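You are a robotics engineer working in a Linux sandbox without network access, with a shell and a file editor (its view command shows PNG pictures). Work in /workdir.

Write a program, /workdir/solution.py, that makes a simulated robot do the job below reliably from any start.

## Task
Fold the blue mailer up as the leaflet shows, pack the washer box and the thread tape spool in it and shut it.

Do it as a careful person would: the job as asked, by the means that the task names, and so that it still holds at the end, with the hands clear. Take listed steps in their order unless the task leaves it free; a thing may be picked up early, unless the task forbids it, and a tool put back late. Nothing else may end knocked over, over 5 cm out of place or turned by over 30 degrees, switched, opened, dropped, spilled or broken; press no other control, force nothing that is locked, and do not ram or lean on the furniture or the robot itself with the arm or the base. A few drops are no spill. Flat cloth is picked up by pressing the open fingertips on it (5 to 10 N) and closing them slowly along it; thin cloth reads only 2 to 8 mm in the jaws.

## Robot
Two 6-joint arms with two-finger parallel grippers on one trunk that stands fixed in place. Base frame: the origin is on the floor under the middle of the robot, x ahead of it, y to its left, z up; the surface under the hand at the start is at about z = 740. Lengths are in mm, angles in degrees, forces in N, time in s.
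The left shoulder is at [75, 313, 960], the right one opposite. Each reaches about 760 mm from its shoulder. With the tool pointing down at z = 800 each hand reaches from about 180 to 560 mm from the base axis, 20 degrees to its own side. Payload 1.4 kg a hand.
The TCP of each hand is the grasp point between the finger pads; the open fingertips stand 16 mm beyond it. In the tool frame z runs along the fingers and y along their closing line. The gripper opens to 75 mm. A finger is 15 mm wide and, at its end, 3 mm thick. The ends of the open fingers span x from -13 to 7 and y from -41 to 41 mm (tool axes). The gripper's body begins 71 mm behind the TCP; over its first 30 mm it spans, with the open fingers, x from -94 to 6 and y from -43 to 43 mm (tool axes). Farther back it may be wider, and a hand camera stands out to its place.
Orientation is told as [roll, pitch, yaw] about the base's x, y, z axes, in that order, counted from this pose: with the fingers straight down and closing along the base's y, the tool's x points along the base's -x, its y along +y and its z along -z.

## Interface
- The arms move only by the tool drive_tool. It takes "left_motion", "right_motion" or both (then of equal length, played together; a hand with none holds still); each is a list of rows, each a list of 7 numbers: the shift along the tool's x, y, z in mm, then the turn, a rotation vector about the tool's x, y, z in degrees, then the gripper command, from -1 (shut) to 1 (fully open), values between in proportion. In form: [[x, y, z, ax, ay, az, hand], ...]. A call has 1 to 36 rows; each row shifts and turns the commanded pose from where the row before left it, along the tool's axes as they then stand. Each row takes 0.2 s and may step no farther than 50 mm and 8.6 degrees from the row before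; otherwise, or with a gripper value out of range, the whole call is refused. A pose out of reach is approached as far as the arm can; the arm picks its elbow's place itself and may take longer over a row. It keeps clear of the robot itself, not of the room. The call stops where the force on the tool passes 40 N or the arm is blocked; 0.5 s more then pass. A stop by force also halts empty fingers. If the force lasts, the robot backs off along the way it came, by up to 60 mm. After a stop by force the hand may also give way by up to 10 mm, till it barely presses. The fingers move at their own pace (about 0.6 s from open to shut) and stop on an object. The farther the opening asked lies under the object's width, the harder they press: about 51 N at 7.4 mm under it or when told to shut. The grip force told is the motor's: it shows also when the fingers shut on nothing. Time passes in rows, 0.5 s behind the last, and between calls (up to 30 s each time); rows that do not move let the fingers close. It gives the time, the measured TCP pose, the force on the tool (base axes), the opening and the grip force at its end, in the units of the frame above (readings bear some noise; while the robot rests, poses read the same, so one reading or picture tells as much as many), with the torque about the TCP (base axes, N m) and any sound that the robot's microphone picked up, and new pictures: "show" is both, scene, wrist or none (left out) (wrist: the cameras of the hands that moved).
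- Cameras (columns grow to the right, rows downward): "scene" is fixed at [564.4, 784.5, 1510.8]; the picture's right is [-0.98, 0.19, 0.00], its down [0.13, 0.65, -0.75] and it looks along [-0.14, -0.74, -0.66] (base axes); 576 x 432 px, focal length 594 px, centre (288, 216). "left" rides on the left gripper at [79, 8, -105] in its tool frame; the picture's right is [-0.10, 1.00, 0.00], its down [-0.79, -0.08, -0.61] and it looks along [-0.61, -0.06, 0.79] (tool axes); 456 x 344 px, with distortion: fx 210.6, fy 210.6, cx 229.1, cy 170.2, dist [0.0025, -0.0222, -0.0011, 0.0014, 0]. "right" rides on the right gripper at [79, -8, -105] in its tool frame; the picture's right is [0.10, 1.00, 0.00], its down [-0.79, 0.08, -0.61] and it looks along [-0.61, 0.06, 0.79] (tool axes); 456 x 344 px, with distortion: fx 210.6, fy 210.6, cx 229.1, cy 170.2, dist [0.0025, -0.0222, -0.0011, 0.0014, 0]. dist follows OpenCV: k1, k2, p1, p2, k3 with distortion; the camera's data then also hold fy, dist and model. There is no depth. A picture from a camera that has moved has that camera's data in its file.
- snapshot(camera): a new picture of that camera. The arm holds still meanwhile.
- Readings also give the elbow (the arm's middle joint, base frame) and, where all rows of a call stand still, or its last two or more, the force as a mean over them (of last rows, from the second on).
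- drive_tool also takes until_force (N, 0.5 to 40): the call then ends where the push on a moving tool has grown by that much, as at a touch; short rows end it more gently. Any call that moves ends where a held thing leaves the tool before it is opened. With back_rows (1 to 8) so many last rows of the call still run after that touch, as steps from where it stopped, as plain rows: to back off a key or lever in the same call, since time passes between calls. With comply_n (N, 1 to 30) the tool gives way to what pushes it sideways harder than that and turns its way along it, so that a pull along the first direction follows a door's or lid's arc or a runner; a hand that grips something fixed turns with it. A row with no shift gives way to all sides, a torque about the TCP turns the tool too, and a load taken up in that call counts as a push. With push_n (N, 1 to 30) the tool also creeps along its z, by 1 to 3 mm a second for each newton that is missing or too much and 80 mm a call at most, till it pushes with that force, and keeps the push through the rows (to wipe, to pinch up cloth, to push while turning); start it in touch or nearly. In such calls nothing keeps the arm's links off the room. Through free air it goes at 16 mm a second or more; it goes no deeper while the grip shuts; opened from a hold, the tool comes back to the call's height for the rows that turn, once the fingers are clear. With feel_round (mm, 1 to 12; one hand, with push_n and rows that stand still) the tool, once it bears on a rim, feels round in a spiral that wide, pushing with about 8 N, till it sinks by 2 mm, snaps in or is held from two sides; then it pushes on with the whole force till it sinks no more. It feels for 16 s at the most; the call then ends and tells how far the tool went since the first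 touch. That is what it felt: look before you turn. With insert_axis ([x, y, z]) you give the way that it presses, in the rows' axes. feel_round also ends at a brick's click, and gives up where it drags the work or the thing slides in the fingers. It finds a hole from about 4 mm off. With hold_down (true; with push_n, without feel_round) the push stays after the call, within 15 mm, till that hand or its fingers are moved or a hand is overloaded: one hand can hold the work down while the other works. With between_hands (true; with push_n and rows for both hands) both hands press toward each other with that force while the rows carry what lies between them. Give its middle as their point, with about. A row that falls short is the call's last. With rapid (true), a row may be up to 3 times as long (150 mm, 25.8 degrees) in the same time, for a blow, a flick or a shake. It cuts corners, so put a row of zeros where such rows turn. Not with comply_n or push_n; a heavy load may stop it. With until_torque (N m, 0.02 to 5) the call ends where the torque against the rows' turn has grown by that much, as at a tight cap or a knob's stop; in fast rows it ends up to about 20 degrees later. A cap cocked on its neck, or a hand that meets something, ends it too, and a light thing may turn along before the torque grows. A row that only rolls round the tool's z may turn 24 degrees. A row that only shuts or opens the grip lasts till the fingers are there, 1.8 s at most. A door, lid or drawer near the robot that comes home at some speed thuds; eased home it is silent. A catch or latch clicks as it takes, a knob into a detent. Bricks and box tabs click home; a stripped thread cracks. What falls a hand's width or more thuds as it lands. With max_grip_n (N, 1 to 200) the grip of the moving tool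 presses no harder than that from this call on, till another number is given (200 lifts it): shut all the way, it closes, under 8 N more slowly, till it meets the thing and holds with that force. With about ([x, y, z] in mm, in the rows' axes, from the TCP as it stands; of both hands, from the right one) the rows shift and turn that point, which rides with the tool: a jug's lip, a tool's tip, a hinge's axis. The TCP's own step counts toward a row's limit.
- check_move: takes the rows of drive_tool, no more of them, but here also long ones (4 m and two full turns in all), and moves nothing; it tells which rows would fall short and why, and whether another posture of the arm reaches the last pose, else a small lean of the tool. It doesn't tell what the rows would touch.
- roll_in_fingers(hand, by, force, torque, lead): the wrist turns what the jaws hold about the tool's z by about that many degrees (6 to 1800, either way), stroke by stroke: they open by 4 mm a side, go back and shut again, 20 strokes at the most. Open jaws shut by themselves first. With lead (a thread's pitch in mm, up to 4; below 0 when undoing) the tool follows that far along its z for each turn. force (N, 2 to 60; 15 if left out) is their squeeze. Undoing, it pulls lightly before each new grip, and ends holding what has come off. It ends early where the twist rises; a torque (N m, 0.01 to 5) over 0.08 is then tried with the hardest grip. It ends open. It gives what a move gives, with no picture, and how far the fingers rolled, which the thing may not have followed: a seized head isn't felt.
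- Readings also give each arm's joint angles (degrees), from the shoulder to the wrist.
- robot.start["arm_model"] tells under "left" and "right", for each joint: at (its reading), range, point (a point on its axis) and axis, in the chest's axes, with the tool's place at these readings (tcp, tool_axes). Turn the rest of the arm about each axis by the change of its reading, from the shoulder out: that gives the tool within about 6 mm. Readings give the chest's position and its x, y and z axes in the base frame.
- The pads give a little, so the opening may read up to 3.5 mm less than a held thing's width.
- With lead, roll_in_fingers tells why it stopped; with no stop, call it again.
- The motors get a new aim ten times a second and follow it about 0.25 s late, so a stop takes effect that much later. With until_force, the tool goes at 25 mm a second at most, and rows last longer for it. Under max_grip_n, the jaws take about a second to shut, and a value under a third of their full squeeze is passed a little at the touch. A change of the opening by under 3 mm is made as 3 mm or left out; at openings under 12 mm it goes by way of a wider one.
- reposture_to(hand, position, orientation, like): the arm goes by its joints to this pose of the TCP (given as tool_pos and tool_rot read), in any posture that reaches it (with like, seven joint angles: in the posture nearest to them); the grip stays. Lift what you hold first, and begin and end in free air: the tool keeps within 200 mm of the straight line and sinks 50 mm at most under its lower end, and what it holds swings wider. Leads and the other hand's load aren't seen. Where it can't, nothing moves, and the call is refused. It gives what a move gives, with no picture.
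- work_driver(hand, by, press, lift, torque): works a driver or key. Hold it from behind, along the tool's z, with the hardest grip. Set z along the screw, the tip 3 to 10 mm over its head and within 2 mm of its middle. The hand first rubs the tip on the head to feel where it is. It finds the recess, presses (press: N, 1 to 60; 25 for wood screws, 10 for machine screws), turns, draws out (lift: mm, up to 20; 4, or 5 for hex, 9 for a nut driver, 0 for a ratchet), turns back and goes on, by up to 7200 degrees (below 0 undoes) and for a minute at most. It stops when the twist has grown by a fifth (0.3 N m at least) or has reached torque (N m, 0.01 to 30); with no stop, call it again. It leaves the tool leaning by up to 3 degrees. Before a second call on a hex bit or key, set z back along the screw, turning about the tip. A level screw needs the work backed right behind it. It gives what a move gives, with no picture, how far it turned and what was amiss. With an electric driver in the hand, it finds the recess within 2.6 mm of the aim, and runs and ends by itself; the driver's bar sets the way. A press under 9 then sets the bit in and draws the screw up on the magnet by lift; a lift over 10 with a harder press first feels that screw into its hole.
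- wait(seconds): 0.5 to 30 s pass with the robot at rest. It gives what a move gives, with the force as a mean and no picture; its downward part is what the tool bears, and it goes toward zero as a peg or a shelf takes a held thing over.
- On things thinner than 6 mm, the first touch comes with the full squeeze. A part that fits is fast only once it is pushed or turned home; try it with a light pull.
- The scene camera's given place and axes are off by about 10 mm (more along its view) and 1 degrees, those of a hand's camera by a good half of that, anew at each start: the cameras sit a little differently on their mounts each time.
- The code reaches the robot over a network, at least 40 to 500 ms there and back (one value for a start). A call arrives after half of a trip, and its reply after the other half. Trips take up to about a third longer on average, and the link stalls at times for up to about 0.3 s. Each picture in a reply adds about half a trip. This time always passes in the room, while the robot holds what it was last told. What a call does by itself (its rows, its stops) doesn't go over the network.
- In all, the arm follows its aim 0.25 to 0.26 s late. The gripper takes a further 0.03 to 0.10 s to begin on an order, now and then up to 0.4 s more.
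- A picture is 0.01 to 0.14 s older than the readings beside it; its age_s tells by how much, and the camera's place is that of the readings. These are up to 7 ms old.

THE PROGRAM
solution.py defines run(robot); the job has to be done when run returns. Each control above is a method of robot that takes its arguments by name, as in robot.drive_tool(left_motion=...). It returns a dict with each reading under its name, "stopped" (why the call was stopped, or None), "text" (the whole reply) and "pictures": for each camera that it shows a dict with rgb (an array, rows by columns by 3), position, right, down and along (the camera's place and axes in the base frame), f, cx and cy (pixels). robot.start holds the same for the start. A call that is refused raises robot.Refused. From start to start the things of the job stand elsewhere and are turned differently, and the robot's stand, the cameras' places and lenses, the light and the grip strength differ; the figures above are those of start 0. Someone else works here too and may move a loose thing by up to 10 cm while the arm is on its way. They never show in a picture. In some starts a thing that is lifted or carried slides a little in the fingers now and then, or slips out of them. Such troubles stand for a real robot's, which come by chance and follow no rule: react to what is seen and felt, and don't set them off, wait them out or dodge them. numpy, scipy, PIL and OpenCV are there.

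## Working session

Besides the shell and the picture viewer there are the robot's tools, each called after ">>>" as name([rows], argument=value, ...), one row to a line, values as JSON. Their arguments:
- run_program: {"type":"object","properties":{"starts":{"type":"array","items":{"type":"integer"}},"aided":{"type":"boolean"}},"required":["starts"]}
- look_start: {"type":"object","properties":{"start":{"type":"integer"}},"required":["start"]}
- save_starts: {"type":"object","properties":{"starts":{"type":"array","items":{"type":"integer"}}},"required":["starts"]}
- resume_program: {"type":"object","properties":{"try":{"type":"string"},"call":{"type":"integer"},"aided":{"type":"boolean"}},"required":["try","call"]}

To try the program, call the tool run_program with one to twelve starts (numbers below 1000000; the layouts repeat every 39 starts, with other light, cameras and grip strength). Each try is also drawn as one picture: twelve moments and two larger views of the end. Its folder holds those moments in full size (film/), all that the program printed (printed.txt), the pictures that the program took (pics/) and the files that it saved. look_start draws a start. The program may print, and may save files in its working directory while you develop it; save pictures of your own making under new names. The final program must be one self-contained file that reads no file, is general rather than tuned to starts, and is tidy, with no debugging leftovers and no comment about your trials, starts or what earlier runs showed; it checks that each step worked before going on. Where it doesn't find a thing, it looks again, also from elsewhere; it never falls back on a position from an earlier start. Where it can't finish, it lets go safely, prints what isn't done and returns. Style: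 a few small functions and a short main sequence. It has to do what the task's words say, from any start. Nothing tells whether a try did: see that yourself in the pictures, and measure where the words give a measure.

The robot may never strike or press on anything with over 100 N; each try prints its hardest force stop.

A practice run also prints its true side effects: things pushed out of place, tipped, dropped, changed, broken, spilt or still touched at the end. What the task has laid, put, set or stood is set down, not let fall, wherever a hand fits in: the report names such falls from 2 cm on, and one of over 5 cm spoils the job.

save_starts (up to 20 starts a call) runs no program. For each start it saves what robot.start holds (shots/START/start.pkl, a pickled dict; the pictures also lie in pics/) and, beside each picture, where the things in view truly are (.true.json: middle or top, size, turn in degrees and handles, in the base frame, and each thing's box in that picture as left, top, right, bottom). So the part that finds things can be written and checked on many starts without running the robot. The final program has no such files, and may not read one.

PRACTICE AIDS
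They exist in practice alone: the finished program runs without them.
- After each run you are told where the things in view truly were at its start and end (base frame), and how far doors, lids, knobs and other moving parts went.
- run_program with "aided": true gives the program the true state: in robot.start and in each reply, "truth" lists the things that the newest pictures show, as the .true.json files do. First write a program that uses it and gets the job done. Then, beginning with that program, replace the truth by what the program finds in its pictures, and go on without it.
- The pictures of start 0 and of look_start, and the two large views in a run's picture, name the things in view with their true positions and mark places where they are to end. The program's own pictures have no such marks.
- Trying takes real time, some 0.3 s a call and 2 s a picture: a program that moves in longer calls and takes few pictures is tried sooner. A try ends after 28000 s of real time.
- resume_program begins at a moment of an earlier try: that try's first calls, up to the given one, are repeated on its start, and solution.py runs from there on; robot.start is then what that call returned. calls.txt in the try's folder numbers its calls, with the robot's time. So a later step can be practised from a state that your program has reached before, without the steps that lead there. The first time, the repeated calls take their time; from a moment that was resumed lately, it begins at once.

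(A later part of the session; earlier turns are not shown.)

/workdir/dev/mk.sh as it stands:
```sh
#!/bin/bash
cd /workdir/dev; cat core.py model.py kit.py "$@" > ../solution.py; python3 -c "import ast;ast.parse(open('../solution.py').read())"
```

```bash
cd /workdir; ls src; wc -l src/*.py; cat src/mk.sh mk.sh 2>/dev/null
```

```text
cell.py
core.py
dev.py
mk.sh
model.py
old
steps.py
t1.py
t2.py
t3.py
t4.py
t5.py
t6.py
t7.py
tv.py
vision.py
x1.py
  123 src/cell.py
  233 src/core.py
  103 src/dev.py
   77 src/model.py
  591 src/steps.py
   12 src/t1.py
    8 src/t2.py
   47 src/t3.py
   13 src/t4.py
    9 src/t5.py
   14 src/t6.py
   13 src/t7.py
   27 src/tv.py
  328 src/vision.py
    5 src/x1.py
 1603 total
#!/bin/bash
# mk.sh [experiment.py]: builds solution.py (with the dev harness if an experiment is given)
cd /workdir/src
cat core.py model.py vision.py cell.py steps.py ${1:+dev.py} $1 > ../solution.py
python3 -c "exec(open('../solution.py').read())"
```

```bash
cd /workdir/src; cat core.py model.py
```

```text
import re
from copy import copy
from functools import cached_property
from itertools import product

import cv2
import numpy as np
from numpy.linalg import inv, norm
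from scipy.spatial.transform import Rotation

TABLE = 740.0
UP = np.array([0, 0, 1.0])


# ---------------------------------------------------------------- geometry

def sin(degrees):
    return np.sin(np.radians(degrees))


def cos(degrees):
    return np.cos(np.radians(degrees))


def unit(v):
    return np.asarray(v, float) / norm(v)


def turn(axis, degrees):
    return cv2.Rodrigues(np.radians(degrees) * np.asarray(axis, float))[0]


def rotvec(R):
    return Rotation.from_matrix(R).as_rotvec(degrees=True)


def frame(R=np.eye(3), p=(0, 0, 0)):
    T = np.eye(4)
    T[:3, :3], T[:3, 3] = R, p
    return T


def twist(v):
    """The frame shifted by v[:3] (mm) and turned by the rotation vector v[3:] (degrees)."""
    return frame(turn(v[3:], 1), v[:3])


def hinge(point, axis, degrees):
    """The turn about an axis through this point."""
    R = turn(axis, degrees)
    return frame(R, point - R @ point)


def flat(x, y, yaw):
    """A frame that lies on the table."""
    return frame(turn(UP, yaw), [x, y, TABLE])


def place(T):
    """x, y and yaw of a frame."""
    return np.array([T[0, 3], T[1, 3], np.degrees(np.arctan2(T[1, 0], T[0, 0]))])


def apply(T, points):
    return np.asarray(points, float) @ T[:3, :3].T + T[:3, 3]


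def tilted(angle):
    """The direction that leans from the vertical toward x by this angle."""
    return np.array([sin(angle), 0, cos(angle)])


def pointing(z, x):
    """The orientation with the fingers along z and the camera's side toward x."""
    z = unit(z)
    x = unit(x - z * np.dot(x, z))
    return np.c_[x, np.cross(z, x), z]


# ---------------------------------------------------------------- arms
# A side, of the robot or of the mailer, is 1 (right) or -1 (left).

NAME = {1: "right", -1: "left"}
JOINT_RANGE = np.array([[-148, 173], [-88, 118], [2, 175], [-88, 88], [2, 178], [-118, 118]], float)
JOINT_STIFFNESS = np.radians([80, 80, 80, 10, 10, 10]) * 1000      # N mm per degree
JOINT_LAG = np.array([.2, .65, .6, .3, .3, .35])                   # degrees that friction holds a joint back
TIP = frame(p=[0, 0, 16])                                          # the fingertips' frame in the tool's


def shoulder(side):
    return np.array([60, -300 * side, 960.])


def forward(side, q):
    """The fingertip frame at the joint angles q, and its Jacobian (mm and radians per radian)."""
    chain = (([0, 0, side], q[0], [20, 0, 0]), ([0, 1, 0], q[1], [0, 0, 264]),
             ([0, 1, 0], q[2] - 90, [245, 0, 60]), ([0, 1, 0], q[3], [74, 0, 0]),
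             ([0, 0, -side], q[4] - 90, [0, 0, 0]), ([side, 0, 0], q[5], [182.3, 0, -44]))
    R, p, axes, points = np.eye(3), shoulder(side), [], []
    for axis, angle, link in chain:
        axes.append(R @ axis)
        points.append(p)
        R = R @ turn(axis, angle)
        p = p + R @ link
    return frame(R @ [[0, 0, 1], [0, 1, 0], [-1, 0, 0]], p), np.c_[np.cross(axes, p - np.array(points)), axes].T


def inverse(side, T):
    """The joint angles that put the fingertip frame at T."""
    w, fore = apply(T, [-44, 0, -182.3]) - shoulder(side), np.hypot(245, 60)
    heading = np.degrees(np.arctan2(w[1], w[0]))
    R = turn(UP, -heading) @ T[:3, :3]
    pitch = 90 - np.degrees(np.arctan2(R[0, 2], -R[2, 2]))
    swing = np.degrees(np.arcsin(R[1, 2]))
    R = (turn([0, 1, 0], pitch) @ turn(UP, swing)).T @ R
    r, z = np.hypot(w[0], w[1]) - 20 - 74 * cos(pitch), w[2] + 74 * sin(pitch)
    bend = np.arccos(np.clip((r * r + z * z - 264 ** 2 - fore ** 2) / (2 * 264 * fore), -1, 1))
    lean = np.degrees(np.arctan2(r, z) - np.arctan2(fore * np.sin(bend), 264 + fore * np.cos(bend)))
    elbow = np.degrees(bend + np.arctan2(60, 245))
    return np.array([side * heading, lean, elbow, pitch - lean - elbow + 90, 90 - side * swing,
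                     side * np.degrees(np.arctan2(R[2, 1], R[1, 1]))])


FINGER = np.array([[0, 2, 8, 16, 26, 36, 46, 56, 87],              # from the tip: distance, thickness, width
                   [3, 3.4, 4.5, 5.9, 7.6, 11.6, 15.8, 20, 27], [10, 12, 18, 26, 35, 43, 52, 60, 78]]).T


def finger_parts(gap):
    """The fingers as convex sets of points in the fingertip frame."""
    sections = np.array([[[6, gap / 2, -d], [6, gap / 2 + thick, -d], [6 - wide, gap / 2 + d / 22, -d]]
                         for d, thick, wide in FINGER])
    return [sections[i:i + 2].reshape(-1, 3) * [1, s, 1] for i in range(len(FINGER) - 1) for s in (1, -1)]


BLOCKS = np.array([[[-94, -43, -117], [6, 43, -87]], [[-76, -30, -240], [-12, 30, -117]],      # palm, wrist, camera,
                   [[60, -18, -146], [100, 18, -110]], [[-20, -44, -16], [6, 44, 0]],          # open fingers
                   [[-45, -53, -46], [6, 53, -16]], [[-72, -60, -87], [6, 60, -46]]])
HAND = [np.array(list(product(*np.linspace(low, high, 3).T))) for low, high in BLOCKS[:3]]


def outside(points, low, high):
    """How far the nearest of these points lies outside a block."""
    return norm(points - np.clip(points, low, high), axis=1).min()


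def leeway(side, T):
    """How many degrees, or their like, the arm keeps at T from its joints' ends, a stretched elbow and the trunk."""
    q, trunk = inverse(side, T), outside(apply(T, np.vstack(HAND)), [-90, -430, 815], [150, 430, 895])
    return min(*(q - JOINT_RANGE[:, 0]), *(JOINT_RANGE[:, 1] - q), (q[2] - 22) / 2, (trunk - 40) / 2)


def clearance(T, points):
    """How far the open hand at T keeps from these points."""
    return min(outside(apply(inv(T), points), *block) for block in BLOCKS)


def camera_frame(picture):
    return frame(np.c_[picture["right"], picture["down"], picture["along"]], picture["position"])


class Aim:
    """Where the fingertips are to be, how far open, and the force and torque (N mm) that they are to exert."""

    def __init__(self, pose, gap, load=np.zeros(6), pace=30):
        self.pose, self.gap, self.load, self.pace = pose, gap, load, pace

    def shifted(self, by, pace=35):
        return Aim(frame(p=by) @ self.pose, self.gap, pace=pace)

    def backed(self, distance, pace=35):
        return self.shifted(-distance * self.pose[:3, 2], pace)

    def opened(self, gap):
        return Aim(self.pose, gap, pace=self.pace)


def aim(F, point, wrist, camera, gap=0, other=None, force=(0, 0, 0), torque=(0, 0, 0), pace=20):
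    """An aim told in the frame F, which may be mirrored, by the directions in which wrist and camera lie.
    The point is between the fingertips or, given the direction of the other finger, at one of them."""
    A = F[:3, :3]
    R, point = pointing(-A @ wrist, A @ camera), apply(F, point)
    if other is not None:
        point = point + R[:, 1] * np.sign(R[:, 1] @ A @ other) * gap / 2
    return Aim(frame(R, point), gap, np.r_[A @ force, np.linalg.det(A) * A @ torque], pace)


class Arm:
    """Turns aims into rows, making up for the joints' misreading, friction and softness."""

    def __init__(self, side, reply):
        self.side, self.name, self.errors, self.lead, self.cast = side, NAME[side], np.zeros(15), np.zeros(6), .31
        self.read(reply)
        self.restart(min(self.opening, 75))
        self.mount = self.told_mount = inv(self.reading) @ camera_frame(reply["pictures"][self.name])

    def read(self, reply):
        R = Rotation.from_euler("xyz", reply[self.name + "_tool_rot"], degrees=True).as_matrix()
        self.reading = frame(R @ np.diag([-1, 1, -1]), reply[self.name + "_tool_pos"]) @ TIP
        self.q, self.opening = inverse(self.side, self.reading), reply[self.name + "_opening"]

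    def restart(self, gap, lead=0):
        """Goes on from where the arm is, which is commanded to be so far ahead."""
        self.command, self.wanted, self.aim = forward(self.side, self.q + lead)[0], self.q, Aim(self.pose(), gap)

    def stand(self):
        """How the whole arm truly stands off its place."""
        return frame(p=shoulder(self.side)) @ twist(self.errors[6:12]) @ frame(p=-shoulder(self.side))

    def pose(self, q=None):
        return self.stand() @ forward(self.side, (self.q if q is None else q) + self.errors[:6])[0]

    def joints(self, pose):
        return np.clip(inverse(self.side, inv(self.stand()) @ pose) - self.errors[:6], *(JOINT_RANGE + [1, -1]).T)

    def count(self, aim):
        """How many rows the way to this aim takes."""
        way = inv(self.pose(self.wanted)) @ aim.pose
        turned = max(norm(rotvec(way[:3, :3])), *abs(self.joints(aim.pose) - self.wanted)[4:])
        return int(max(norm(way[:3, 3]) / aim.pace, turned / min(7, aim.pace / 2),
                       norm(aim.load[:3] - self.aim.load[:3]) / 3)) + 1

    def rows(self, aim, count):
        rows, ends = [], (np.r_[self.wanted, self.aim.load, self.aim.gap], np.r_[self.joints(aim.pose), aim.load, aim.gap])
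        for q, load, gap in (np.split(v, [6, 12]) for v in np.linspace(*ends, count + 1)[1:]):
            self.lead = np.clip(self.lead + 4 * (q - self.wanted), -JOINT_LAG, JOINT_LAG)
            strain = forward(self.side, q)[1].T @ load / JOINT_STIFFNESS
            step = TIP @ inv(self.command) @ forward(self.side, q + self.lead + strain)[0] @ inv(TIP)
            step = np.r_[step[:3, 3], rotvec(step[:3, :3])]
            step /= max(1, norm(step[:3]) / 49, norm(step[3:]) / 8.5)
            self.command, self.wanted = self.command @ inv(TIP) @ twist(step) @ TIP, q
            rows.append(np.r_[step, np.clip(gap / 37.5 - 1, -1, 1)].tolist())
        self.aim = aim
        return rows


# ---------------------------------------------------------------- the mailer
# Its frame lies under the middle of the floor panel, with x to the right and y toward the lid.
# A wall is 1 (back) or -1 (front).

THICK = 3.0
WALL = {1: "back", -1: "front"}


def mirrored(points):
    return [(-x, y) for x, y in points[::-1]]


def build_panels():
    """name -> (parent, point on the crease, crease axis, outline), in the flat blank's frame."""
    across = {
        "floor": (None, 0, [(88.2, -53.9), (88.2, 53.9)]),
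        "front": ("floor", -53.9, [(0.1, -100.9), (5.5, -102.4), (9.5, -106.4), (11, -111.9), (85, -111.9),
                                   (85, -53.9)]),
        "back": ("floor", 53.9, [(85, 53.9), (85, 111.9)]),
        "lid": ("back", 111.9, [(77, 111.9), (77, 216.6)]),
        "flap": ("lid", 216.6, [(73, 216.6), (73, 244), (71, 254), (65.4, 262.4), (57, 268), (47, 270)]),
    }
    ear = [(85, 57.5), (131, 57.5), (134.6, 61), (134.6, 94), (110, 108), (85, 110)]
    sides = {
        "outer": ("floor", 88.2, [(88.2, -54.5), (146.2, -54.5), (146.2, 54.5), (88.2, 54.5)]),
        "top": ("outer", 146.2, [(146.2, -51), (153.2, -51), (153.2, 51), (146.2, 51)]),
        "inner": ("top", 153.2, [(153.2, -51), (208, -48), (208, 48), (153.2, 51)]),
        "front ear": ("front", 85, [(x, -y) for x, y in ear[::-1]]),
        "back ear": ("back", 85, ear),
        "wing": ("lid", 77, [(77, 114), (87, 117), (97, 123), (108, 133), (118, 146), (126, 160), (126, 193),
                             (77, 210)]),
    }
    panels = {name: (parent, (0, y), (np.sign(y), 0), half + mirrored(half))
              for name, (parent, y, half) in across.items()}
    for side in NAME:
        for name, (parent, x, outline) in sides.items():
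            panels[named(side, name)] = (named(side, parent) if parent in sides else parent, (side * x, 0),
                                         (0, -side), outline if side > 0 else mirrored(outline))
    return panels


def named(side, part):
    return f"{NAME[side]} {part}"


def panel_at(points):
    """Which panel, counted from 1, lies at these points of the flat blank."""
    i = np.clip(np.nan_to_num(points[..., :2]) * 2 + 600, 0, 1199).round().astype(int)
    return LAYOUT[i[..., 1], i[..., 0]]


def build_rims():
    """The panels' outlines in short pieces: each piece's panel, its two ends and its outward normal."""
    layout, pieces = np.zeros((1200, 1200), np.uint8), []
    for index, (*_, outline) in enumerate(PANELS.values()):
        corners = np.c_[outline, np.zeros(len(outline))]
        cv2.fillPoly(layout, [np.int32(corners[:, :2] * 2 + 600.5)], index + 1)
        for a, b in zip(corners, np.roll(corners, -1, 0)):
            line = np.linspace(a, b, int(norm(b - a) / 9) + 2)
            pieces += [(index, p, q, np.cross(unit(b - a), UP)) for p, q in zip(line, line[1:])]
    return layout, *map(np.array, zip(*pieces))


PANELS = build_panels()
LAYOUT, RIM_PANEL, RIM_START, RIM_END, RIM_NORMAL = build_rims()
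RIM_CORNERS = np.stack([RIM_START, RIM_END, RIM_END + THICK * UP, RIM_START + THICK * UP], 1)
RIM_IS_CUT = panel_at((RIM_START + RIM_END) / 2 + RIM_NORMAL) == 0


def panel_frames(angles):
    """Where each panel's flat coordinates lie in the mailer's frame, at these crease angles."""
    frames = {None: np.eye(4)}
    for name, (parent, point, axis, _) in PANELS.items():
        frames[name] = frames[parent] @ hinge([*point, THICK / 2], [*axis, 0], angles.get(name, 0))
    return np.array([frames[name] for name in PANELS])
```

```bash
cd /workdir/src; cat vision.py cell.py
```

```text
# ---------------------------------------------------------------- vision

def shrunk(image, factor):
    return cv2.resize(image, None, fx=1 / factor, fy=1 / factor, interpolation=cv2.INTER_AREA)


def grown(mask, by):
    disc = cv2.getStructuringElement(cv2.MORPH_ELLIPSE, (2 * by + 1, 2 * by + 1))
    return cv2.dilate(np.uint8(mask), disc) > 0


class View:
    """A hand's picture, rid of distortion."""

    def __init__(self, arm, other, picture):
        self.arm, self.gap, self.other = arm, arm.opening, copy(other)
        self.q = inverse(arm.side, camera_frame(picture) @ inv(arm.told_mount))
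        self.K = np.array([[picture["f"], 0, picture["cx"]], [0, picture["fy"], picture["cy"]], [0, 0, 1]])
        self.rgb = cv2.undistort(picture["rgb"], self.K, np.array(picture["dist"]))

    @cached_property
    def known(self):
        """The pixels that neither a hand nor the dark robot covers."""
        to_camera = inv(self.pose()) @ self.other.pose()
        hands = [apply(inv(self.arm.mount), part) for part in finger_parts(self.gap) + HAND[:1]]
        hands += [apply(to_camera, part) for part in finger_parts(self.other.opening) + HAND]
        dark = (self.rgb.max(2) < 60) & (self.tint(2, 0) < self.arm.cast - .25)
        hidden = (self.paint(hands) > 0) | (cv2.blur(np.float32(dark), (5, 5)) > .7) | ~self.rgb.any(2)
        return np.float32(~grown(hidden, 4))

    @cached_property
    def blue(self):
        return self.matte(self.tint(2, 0) > self.arm.cast - .18)

    def tint(self, a, b):
        """By what share one colour channel outweighs another."""
        rgb = cv2.GaussianBlur(np.float32(self.rgb), (0, 0), .6)
        return (rgb[..., a] - rgb[..., b]) / (rgb[..., a] + rgb[..., b] + 6)

    def matte(self, mask):
        """The mask with soft edges, where the colour is a mixture of the colours on either side."""
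        def around(core):
            core = np.float32(core)[..., None]
            return cv2.GaussianBlur(rgb * core, (0, 0), 1.5) / (cv2.GaussianBlur(core, (0, 0), 1.5)[..., None] + 1e-9)
        rgb = np.float32(self.rgb)
        inner, outer = around(mask), around(~grown(mask, 1) | ~mask & ~grown(~grown(mask, 1), 2))
        share = ((rgb - outer) * (inner - outer)).sum(2) / (((inner - outer) ** 2).sum(2) + 1)
        return np.float32(np.where(grown(mask, 2) & grown(~mask, 1), np.clip(share, 0, 1), mask))

    def pose(self):
        return self.arm.pose(self.q) @ frame(turn(self.arm.errors[12:], 1)) @ self.arm.mount

    def pixels(self, points, zoom=1):
        """Where points in the camera's frame show."""
        rays = points[..., :2] / np.maximum(points[..., 2:], 8)
        return (rays * self.K.diagonal()[:2] + self.K[:2, 2] + .5) * zoom - .5

    def canvas(self, zoom):
        return np.zeros(np.int32(np.array(self.rgb.shape[:2]) * zoom), np.uint8)

    def paint(self, solids, zoom=1):
        """The silhouette of convex sets of points in the camera's frame."""
        image = self.canvas(zoom)
        for solid in solids:
            if solid[:, 2].max() > 8:
                cv2.fillPoly(image, [cv2.convexHull(np.int32(self.pixels(solid, zoom) * 16))], 255, shift=4)
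        return image

    def paint_mailer(self, frames, zoom=1):
        """Where panels, placed in the camera's frame, would show blue: on their faces, but not on cut edges."""
        own = frames[RIM_PANEL]
        corners = RIM_CORNERS @ own[:, :3, :3].transpose(0, 2, 1) + own[:, None, :3, 3]
        pixels, image = np.int32(self.pixels(corners, zoom) * 16), self.canvas(zoom)
        middles, back = corners.mean(1), inv(frames)
        for index, height in enumerate(back[:, 2, 3]):
            cv2.fillPoly(image, [pixels[RIM_PANEL == index, 3 if height > THICK / 2 else 0]], 255, shift=4)
        cuts = np.flatnonzero(RIM_IS_CUT & (np.einsum("nij,nj,ni->n", own[:, :3, :3], RIM_NORMAL, middles) < 0))
        rays, eye = middles[cuts] @ back[:, :3, :3].transpose(0, 2, 1), back[:, None, :3, 3]
        reach, panels = (THICK / 2 - eye[..., 2]) / (rays[..., 2] + 1e-9), np.arange(len(frames))[:, None]
        hides = (reach > 0) & (reach < .99) & (panel_at(eye + reach[..., None] * rays) == panels + 1)
        cv2.fillPoly(image, pixels[cuts[~(hides & (panels != RIM_PANEL[cuts])).any(0)]], 0, shift=4)
        return image

    def point_at(self, pixel, height):
        """The point at this height over the table that shows at this pixel."""
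        camera = self.pose()
        ray = camera[:3, :3] @ inv(self.K) @ [*pixel, 1]
        return camera[:3, 3] + ray * (TABLE + height - camera[2, 3]) / min(ray[2], -.01)

    def from_above(self, image, height=0):
        """An image of this view as it maps onto the table's grid."""
        points = apply(inv(self.pose()), GRID + height * UP)
        mapped = cv2.remap(np.float32(image), np.float32(self.pixels(points)), None, cv2.INTER_LINEAR)
        return mapped * (points[..., 2] > 8)


def align(scenes, spread, step, blurs):
    """The parameters, expected within spread of zero, with which painted images match seen ones best, and the
    information that the images give on them. A scene is a seen image, where it is known, a function that paints
    it and the parameters that this takes. A step moves the painted edges by about a pixel."""
    v, prior = np.zeros(len(spread)), np.diag(np.power(spread, -2.))
    for blur in blurs:
        information, pull = np.zeros_like(prior), -prior @ v
        for seen, known, paint, used in scenes:
            def painted(change=0):
                return shrunk(paint((v + change)[used], 4 / blur), 4) * weight / 255

            def soft(image):
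                return cv2.GaussianBlur(image, (0, 0), 1).ravel()
            weight = shrunk(known, blur)
            miss = soft(shrunk(seen * known, blur) - painted())
            J = np.array([soft(painted(h) - painted(-h)) / h.sum() / 2 for h in np.diag(step)[used] * blur / 2])
            weighted = J * .5 * min(blur, 3) ** 3 / (1 + (miss / .35) ** 2) ** 2
            information[np.ix_(used, used)] += weighted @ J.T
            pull[used] += weighted @ miss
        v = v + np.linalg.solve(information + prior, pull)
    return v, information


def find_mount(views):
    """Where the camera truly sits on the hand, from the open fingers, which are dark in all these views."""
    view, light = views[0], np.float32(np.max([v.rgb.max(2) for v in views], 0))
    parts, mount = finger_parts(view.gap)[:-2], view.arm.mount
    around, within = (f(cv2.blur(light, (2, 2)), np.ones((7, 7))) for f in (cv2.dilate, cv2.erode))
    dark = np.where(around - within > 60, np.clip((around - light) / (around - within + 1), 0, 1), light < 110)
    known = grown(view.paint([apply(inv(mount), part) for part in parts[:-4]]), 22)
    known[int(len(known) * .62):] = False

    def paint(v, zoom):
        return view.paint([apply(inv(mount @ twist(v)), part) for part in parts], zoom)
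    v, _ = align([(np.float32(dark), np.float32(known), paint, range(6))], [5, 5, 5, .5, .5, .5],
                 [.7, .7, 1.5, .3, .3, .8], (8, 8, 8, 4, 4, 2, 2, 1, 1, 1))
    return mount @ twist(v)


def search_mailer(views, pose, angles, creases):
    """The mailer's rough pose and the rough angles of these creases, by trying out ever smaller changes."""
    scenes = [(view, inv(view.pose()), shrunk(view.blue, 2), shrunk(view.known, 2)) for view in views]

    def mismatch(pose, angles):
        frames = pose @ panel_frames(angles)
        return sum((known * (seen - view.paint_mailer(to_camera @ frames, .5) / 255) ** 2).sum()
                   for view, to_camera, seen, known in scenes) / len(views)
    moves = np.vstack([np.zeros(3), np.eye(3), -np.eye(3)])
    for step in [40] * 5 + [20] * 5 + [10] * 4:
        poses = [pose @ twist(step * np.array([x, y, 0, 0, 0, yaw / 3])) for x, y, yaw in moves]
        pose = min(poses, key=lambda each: mismatch(each, angles) + 30 * (each is not poses[0]))
        for crease in creases:
            tries = [{**angles, crease: np.clip(angles[crease] + d * step, 0, 120)} for d in (0, -2, -1, 1, 2)]
            angles = min(tries, key=lambda each: mismatch(pose, each) + 30 * (each is not tries[0]))
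    return pose, angles


def agreement(view, painted, seen):
    """The share of the painted and the nearby seen pixels that coincide."""
    painted = painted > 127
    return (view.known * seen * painted).sum() / ((view.known * np.maximum(seen, painted) * grown(painted, 10)).sum() + 20)


def fit_mailer(views, pose, angles, doubts):
    """The mailer's pose on the table and its crease angles, of which those in doubts may be off by so much."""
    n = 3 + len(doubts)

    def state(v):
        return pose @ twist([*v[:2], 0, 0, 0, v[2]]), {**angles, **{c: angles[c] + d for c, d in zip(doubts, v[3:])}}

    def scene(index, view):
        def paint(v, zoom):
            placed, bent = state(v)
            return view.paint_mailer(twist(v[n:]) @ to_camera @ placed @ panel_frames(bent), zoom)
        to_camera = inv(view.pose())
        return view.blue, view.known, paint, np.r_[:n, n + 6 * index:n + 6 * index + 6]
    v, _ = align([scene(*each) for each in enumerate(views)],
                 [30, 30, 12, *doubts.values()] + [1, 1, 1, .25, .25, .25] * len(views),
                 [1.5, 1.5, .7] + [2] * len(doubts) + [1.5, 1.5, 3, .3, .3, .7] * len(views), (8, 8, 8, 4, 4, 2, 2, 1))
    return state(v)


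def sight(view, pose):
    """The view, the flat blank's frame as the camera sees it, and the weight of that."""
    seen, frames = inv(view.pose()) @ pose, panel_frames({})
    scene = view.blue, view.known, lambda v, zoom: view.paint_mailer(seen @ twist(v) @ frames, zoom), range(6)
    v, information = align([scene], [20, 20, 10, 2.5, 2.5, 4], [1.2, 1.2, 1.5, .6, .6, .5], (8, 8, 8, 8, 4, 4, 2, 2, 1, 1))
    doubt = 1.5 * inv(information + 1e-4 * np.eye(6)) + np.diag([1, 1, 1, .2, .2, .2]) ** 2
    return view, seen @ twist(v), np.linalg.cholesky(inv(doubt)).T


ERROR_SPREAD = np.array([.4, 1, 1, 2, .8, 2.5, 3, 3, 3, .3, .7, .2, .3, .3, .3])      # joints, stand, camera's turn


def calibrate(arms, groups, poses):
    """Sets the arms' errors so that the sights of each group agree on where the blank lay, and gives these poses."""
    def misses(v):
        arms[1].errors, arms[-1].errors = v[:15], v[15:30]
        offs = [(inv(view.pose() @ seen) @ flat(*lay), weight)
                for group, lay in zip(groups, v[30:].reshape(-1, 3)) for view, seen, weight in group]
        return np.ravel([weight @ np.r_[off[:3, 3], rotvec(off[:3, :3])] for off, weight in offs])
    v = np.concatenate([arms[1].errors, arms[-1].errors, *map(place, poses)])
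    prior, miss = np.diag([*ERROR_SPREAD ** -2] * 2 + [1e-6] * (len(v) - 30)), misses(v)
    J = np.array([misses(v + h) - miss for h in np.eye(len(v)) / 10]) * 10
    for usual in (3000, 300, 100, 30, 20, 20, 20):
        weighted = J / np.repeat(1 + ((miss.reshape(-1, 6) ** 2).sum(1) / usual) ** 2, 6)
        v = v - np.linalg.solve(weighted @ J.T + prior, weighted @ miss + prior @ v)
        miss = misses(v)
    return [flat(*lay) for lay in v[30:].reshape(-1, 3)]


# ---------------------------------------------------------------- the table, as a grid of cells

CELL = 4
GRID = np.dstack([*np.mgrid[60:860:CELL, -640:760:CELL], np.full((200, 350), TABLE)])


def mosaic(views, images, height=0):
    """The mean of these views' images on the table's grid, and where any of them knows the table."""
    weights = [v.from_above(v.known, height) / norm(GRID - v.pose()[:3, 3], axis=2) ** 4 for v in views]
    total = sum(weights)
    return sum(w * v.from_above(i, height) for w, v, i in zip(weights, views, images)) / (total + 1e-20), total > 0


def footprint(pose):
    """The cells that the flat blank covers at this pose."""
    return panel_at(apply(inv(pose), GRID)) > 0


def find_blank(views):
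    """The rough pose of the flat blank, by its outline in the views' blue, or None."""
    blue, known = mosaic(views, [v.blue for v in views])
    around = np.dstack([*np.mgrid[-280:281:CELL, -280:281:CELL], np.zeros((141, 141))])
    best = (0, None)
    for yaw in range(-180, 180, 4):
        shape = np.float32(panel_at(around @ turn(UP, yaw)) > 0)
        score = cv2.filter2D(np.float32((2 * blue - 1) * known), -1, shape / shape.sum(), borderType=0)
        best = max(best, (score.max(), flat(*GRID.reshape(-1, 3)[score.argmax(), :2], yaw)), key=lambda b: b[0])
    return best[1] if best[0] > .35 else None


def wood(view, ring):
    """How much each pixel looks like the table's top in this ring of cells, which is yellower than the floor."""
    _, green, blue = cv2.split(cv2.blur(np.float32(view.rgb), (3, 3)))
    yellow, tint = green - blue, view.tint(1, 2)
    seen = ring & (view.from_above(view.known) > .9) & (view.from_above(yellow) > 15)
    if seen.sum() < 400:
        return None
    level, hue = (np.percentile(view.from_above(image)[seen], 65) for image in (yellow, tint))
    return np.clip(yellow / level * 2.5 - 1.1, 0, 1) * (tint < hue + .08)


class Table:
    """The table's near edge, and how far each cell lies from any edge or large thing."""

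    def __init__(self, views, blank):
        under = grown(footprint(blank), 3)
        tops = {view: top for view in views if (top := wood(view, grown(under, 25) & ~under)) is not None}
        free = under | (mosaic(tops, tops.values())[0] > .4)
        self.room = CELL * cv2.distanceTransform(np.uint8(~grown(~grown(~grown(~free, 2), 13), 11)), cv2.DIST_L2, 5)
        for _ in range(2):
            top, known = mosaic(tops, tops.values())
            used = known & ~under & (norm(GRID - blank[:3, 3], axis=2) < 520)
            self.inward, self.edge = max(self.edges(GRID[used], top[used]), key=lambda edge: edge[0])[1:]
            tops = {view: top for view, top in tops.items() if self.depth(view.pose()[:3, 3]) > 0} or tops

    @staticmethod
    def edges(points, top):
        """For each direction, the sharpest step from no table to table along it."""
        for heading in range(-80, 81):
            inward = np.array([cos(heading), sin(heading), 0])
            bins = np.int32(np.clip(points @ inward / CELL, 0, 150))
            sums, counts = (np.convolve(np.bincount(bins, w, 151), np.ones(5), "valid") for w in (top, None))
            steps = (sums[5:] / (counts[5:] + 60) + (counts[:-5] - sums[:-5]) / (counts[:-5] + 60))[10:120]
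            yield steps.max(), inward, (steps.argmax() + 15) * CELL

    def depth(self, points):
        """How far points lie within the near edge."""
        return np.asarray(points) @ self.inward - self.edge

    def room_at(self, points):
        cells = np.round((np.asarray(points)[..., :2] - GRID[0, 0, :2]) / CELL)
        return self.room[tuple(np.int32(np.clip(cells, 0, np.array(self.room.shape) - 1)).T)]


# ---------------------------------------------------------------- the goods

class Good:
    """A thing to pack: its outline and height, the width at which it is gripped and its place in the box."""

    def __init__(self, name, outline, height, width, slot, tilts, shows):
        self.name, self.height, self.width, self.slot, self.tilts, self.shows = name, height, width, slot, tilts, shows
        self.solid, self.round = np.array([(x, y, z) for x, y in outline for z in (0, height)]), len(outline) > 4


GOODS = (Good("thread tape spool", [(26 * cos(a), 26 * sin(a)) for a in range(0, 360, 15)], 16, 52, 36, (22, 32, 42),
              lambda view: (view.blue > .5) & (view.tint(2, 1) > .08)),
         Good("washer box", list(product((-32.5, 32.5), (-22.5, 22.5))), 18, 45, -30, (18, 30),
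              lambda view: (view.tint(1, 0) > .08) & (view.tint(1, 2) > 0)))


def fit_good(view, good, point, unknown):
    """How well the good's outline fits what stands out from the wood near this point, and its pose then."""
    def paint(pose, zoom=1):
        return view.paint([apply(inv(view.pose()) @ pose, good.solid)], zoom)
    poses = [flat(*point[:2], yaw) for yaw in range(0, 180, 180 if good.round else 15)]
    near, warmth = grown(paint(poses[0]), 25) & ~unknown, view.tint(0, 2)
    seen = view.matte((warmth < np.percentile(warmth[near], 75) / 2) & ~unknown)
    pose = max(poses, key=lambda each: agreement(view, paint(each), seen))
    scene = seen, view.known * ~unknown, lambda v, zoom: paint(pose @ twist([*v[:3], 0, 0, v[3]]), zoom), range(4)
    v, _ = align([scene], [15, 15, 2, .1 if good.round else 15], [1.5, 1.5, 1.5, 3], (4, 4, 4, 2, 2, 2, 1, 1))
    pose = pose @ twist([*v[:3], 0, 0, v[3]])
    return agreement(view, paint(pose), seen), pose


def find_good(views, good, table, frames):
    """The good's pose on the table, beside the mailer whose panels lie at these frames, or None."""
    blobs = []
    for view in views:
        mailer = grown(view.paint_mailer(inv(view.pose()) @ frames), 5)
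        _, _, stats, middles = cv2.connectedComponentsWithStats(np.uint8(grown(good.shows(view) * view.known * ~mailer, 2)))
        for area, middle in zip(stats[1:, 4], middles[1:]):
            point = view.point_at(middle, good.height - 4)
            if 500 < area * (norm(point - view.pose()[:3, 3]) / view.K[0, 0]) ** 2 < 9000 and table.room_at(point) > 8:
                blobs.append((area, view, point, mailer))
    for _, view, point, mailer in sorted(blobs, key=lambda blob: -blob[0])[:8]:
        fit, pose = fit_good(view, good, point, mailer)
        if fit > .72:
            return flat(*place(pose))
    return None


# ---------------------------------------------------------------- the robot at work

class Trouble(Exception):
    """A step has gone wrong."""


def check(condition, otherwise):
    if not condition:
        raise Trouble(otherwise)


def sided(box, side):
    """The mailer's frame, mirrored so that x points to this side."""
    return box @ np.diag([side, 1, 1, 1])


def home(box, side):
    """Where a hand waits beside the mailer, and sees all of it."""
    return aim(sided(box, side), [190, -50, 150], [.62, -.2, .75], [0, -1, 0], 75, pace=40)


class Cell:
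    """The robot, and what it knows of the table and the things on it."""

    def __init__(self, robot):
        self.robot, self.arms = robot, {side: Arm(side, robot.start) for side in NAME}
        self.angles, self.goods, self.sights, self.lays, self.clicks = dict.fromkeys(PANELS, 0), {}, [], [], 0
        self.box = self.table = self.bench = self.edge_pose = self.holder = self.grip = self.held = None

    def take_in(self, reply):
        self.clicks += str(reply.get("heard")).count("click")
        for arm in self.arms.values():
            arm.read(reply)
        if self.holder:
            self.box = flat(*place(self.arms[self.holder].pose() @ self.grip))

    def play(self, legs, options):
        """Drives the arms along legs, each an aim for either or both, and gives those that a stop has left over."""
        rows, owners, held = {side: [] for side in legs[0]}, [], {side: arm.aim for side, arm in self.arms.items()}
        for index, leg in enumerate(legs):
            owners += [index] * max(self.arms[side].count(each) for side, each in leg.items())
            for side, each in leg.items():
                rows[side] += self.arms[side].rows(each, owners.count(index))
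        for first in range(0, len(owners), 36):
            motions = {NAME[side] + "_motion": each[first:first + 36] for side, each in rows.items()}
            reply = self.robot.drive_tool(**motions, **options)
            self.take_in(reply)
            stop = reply["stopped"] and reply["text"]
            if stop or any("out of reach" in key for key in reply):
                row = re.search(r"stopped in row (\d+)", stop or "")
                legs = legs[owners[min(first + (int(row[1]) - 1 if row else 36), len(owners) - 1)]:]
                for side, arm in self.arms.items():
                    arm.restart(legs[0].get(side, held[side]).gap)
                check(not stop or "left the tool" in stop, reply["stopped"])
                return [{**held, **leg} for leg in legs]
        return []

    def move(self, ways, **options):
        """Takes the hands through their lists of aims, in step with each other."""
        count = max(map(len, ways.values()))
        legs = [{side: way[min(i, len(way) - 1)] for side, way in ways.items()} for i in range(count)]
        for _ in range(3):
            legs, options = self.play(legs, options), {}
            if not legs:
                return
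        check(all(norm(self.arms[side].pose()[:3, 3] - each.pose[:3, 3]) < 25 for side, each in legs[-1].items()),
              "a hand can't get to its place")

    def go(self, side, *aims, **options):
        self.move({side: aims}, **options)

    def rest(self, ways):
        """Takes the hands along these ways to their waiting places."""
        self.move({side: [*way, home(self.bench, side)] for side, way in ways.items()})
        for side in ways:
            self.arms[side].restart(75, self.arms[side].lead)

    def wait(self, seconds):
        self.take_in(self.robot.wait(seconds=seconds))

    def hold(self, side):
        """From now on the mailer goes with this hand, or with none."""
        self.holder = side
        if side:
            self.grip, self.held = inv(self.arms[side].pose()) @ self.box, self.arms[side].aim

    def work(self, *aims):
        """Moves the free hand while the holding one bears up against its push."""
        def braced(each):
            point, level = each.pose[:3, 3], each.load[:3] * [1, 1, 0]
            lever = self.box[:3, 1] * (apply(inv(self.box), point)[1] - 54)
            torque = np.cross(point - self.held.pose[:3, 3], level) + np.cross(lever, each.load[:3] - level)
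            return Aim(self.held.pose, self.held.gap, self.held.load - np.r_[level, torque], each.pace)
        self.move({-self.holder: aims, self.holder: [braced(each) for each in aims]})

    def view(self, side):
        return View(self.arms[side], self.arms[-side], self.robot.snapshot(camera=NAME[side])["pictures"][NAME[side]])

    def tour(self, F, stations):
        """Both hands' views from these stations, each a point and the directions of wrist and camera."""
        views = []
        for station in stations:
            self.move({side: [aim(F @ np.diag([side, 1, 1, 1]), *station, 75, pace=45)] for side in NAME})
            views += [self.view(side) for side in NAME]
        return views

    def see_blank(self, views):
        """Finds the flat blank in these views, and learns the arms' errors from all that has been seen of it."""
        pose = search_mailer(views, self.box, {}, ())[0]
        self.sights.append([sight(view, pose) for view in views])
        self.lays = calibrate(self.arms, self.sights, self.lays + [pose])
        self.box, self.table = self.lays[-1], Table([view for view, *_ in self.sights[0]], self.lays[0])

    def look(self, worked=()):
        """Finds the mailer and its angles with the free hands' cameras, given the likely angles of worked creases."""
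        views = [self.view(side) for side in NAME if side != self.holder]
        pose, angles = search_mailer(views, self.box, {**self.angles, **dict(worked)}, worked)
        doubts = {crease: 15 if crease in worked else 3 for crease in PANELS if crease != "floor"}
        self.box, self.angles = fit_mailer(views, pose, angles, doubts)
        self.hold(self.holder)
        return views
```

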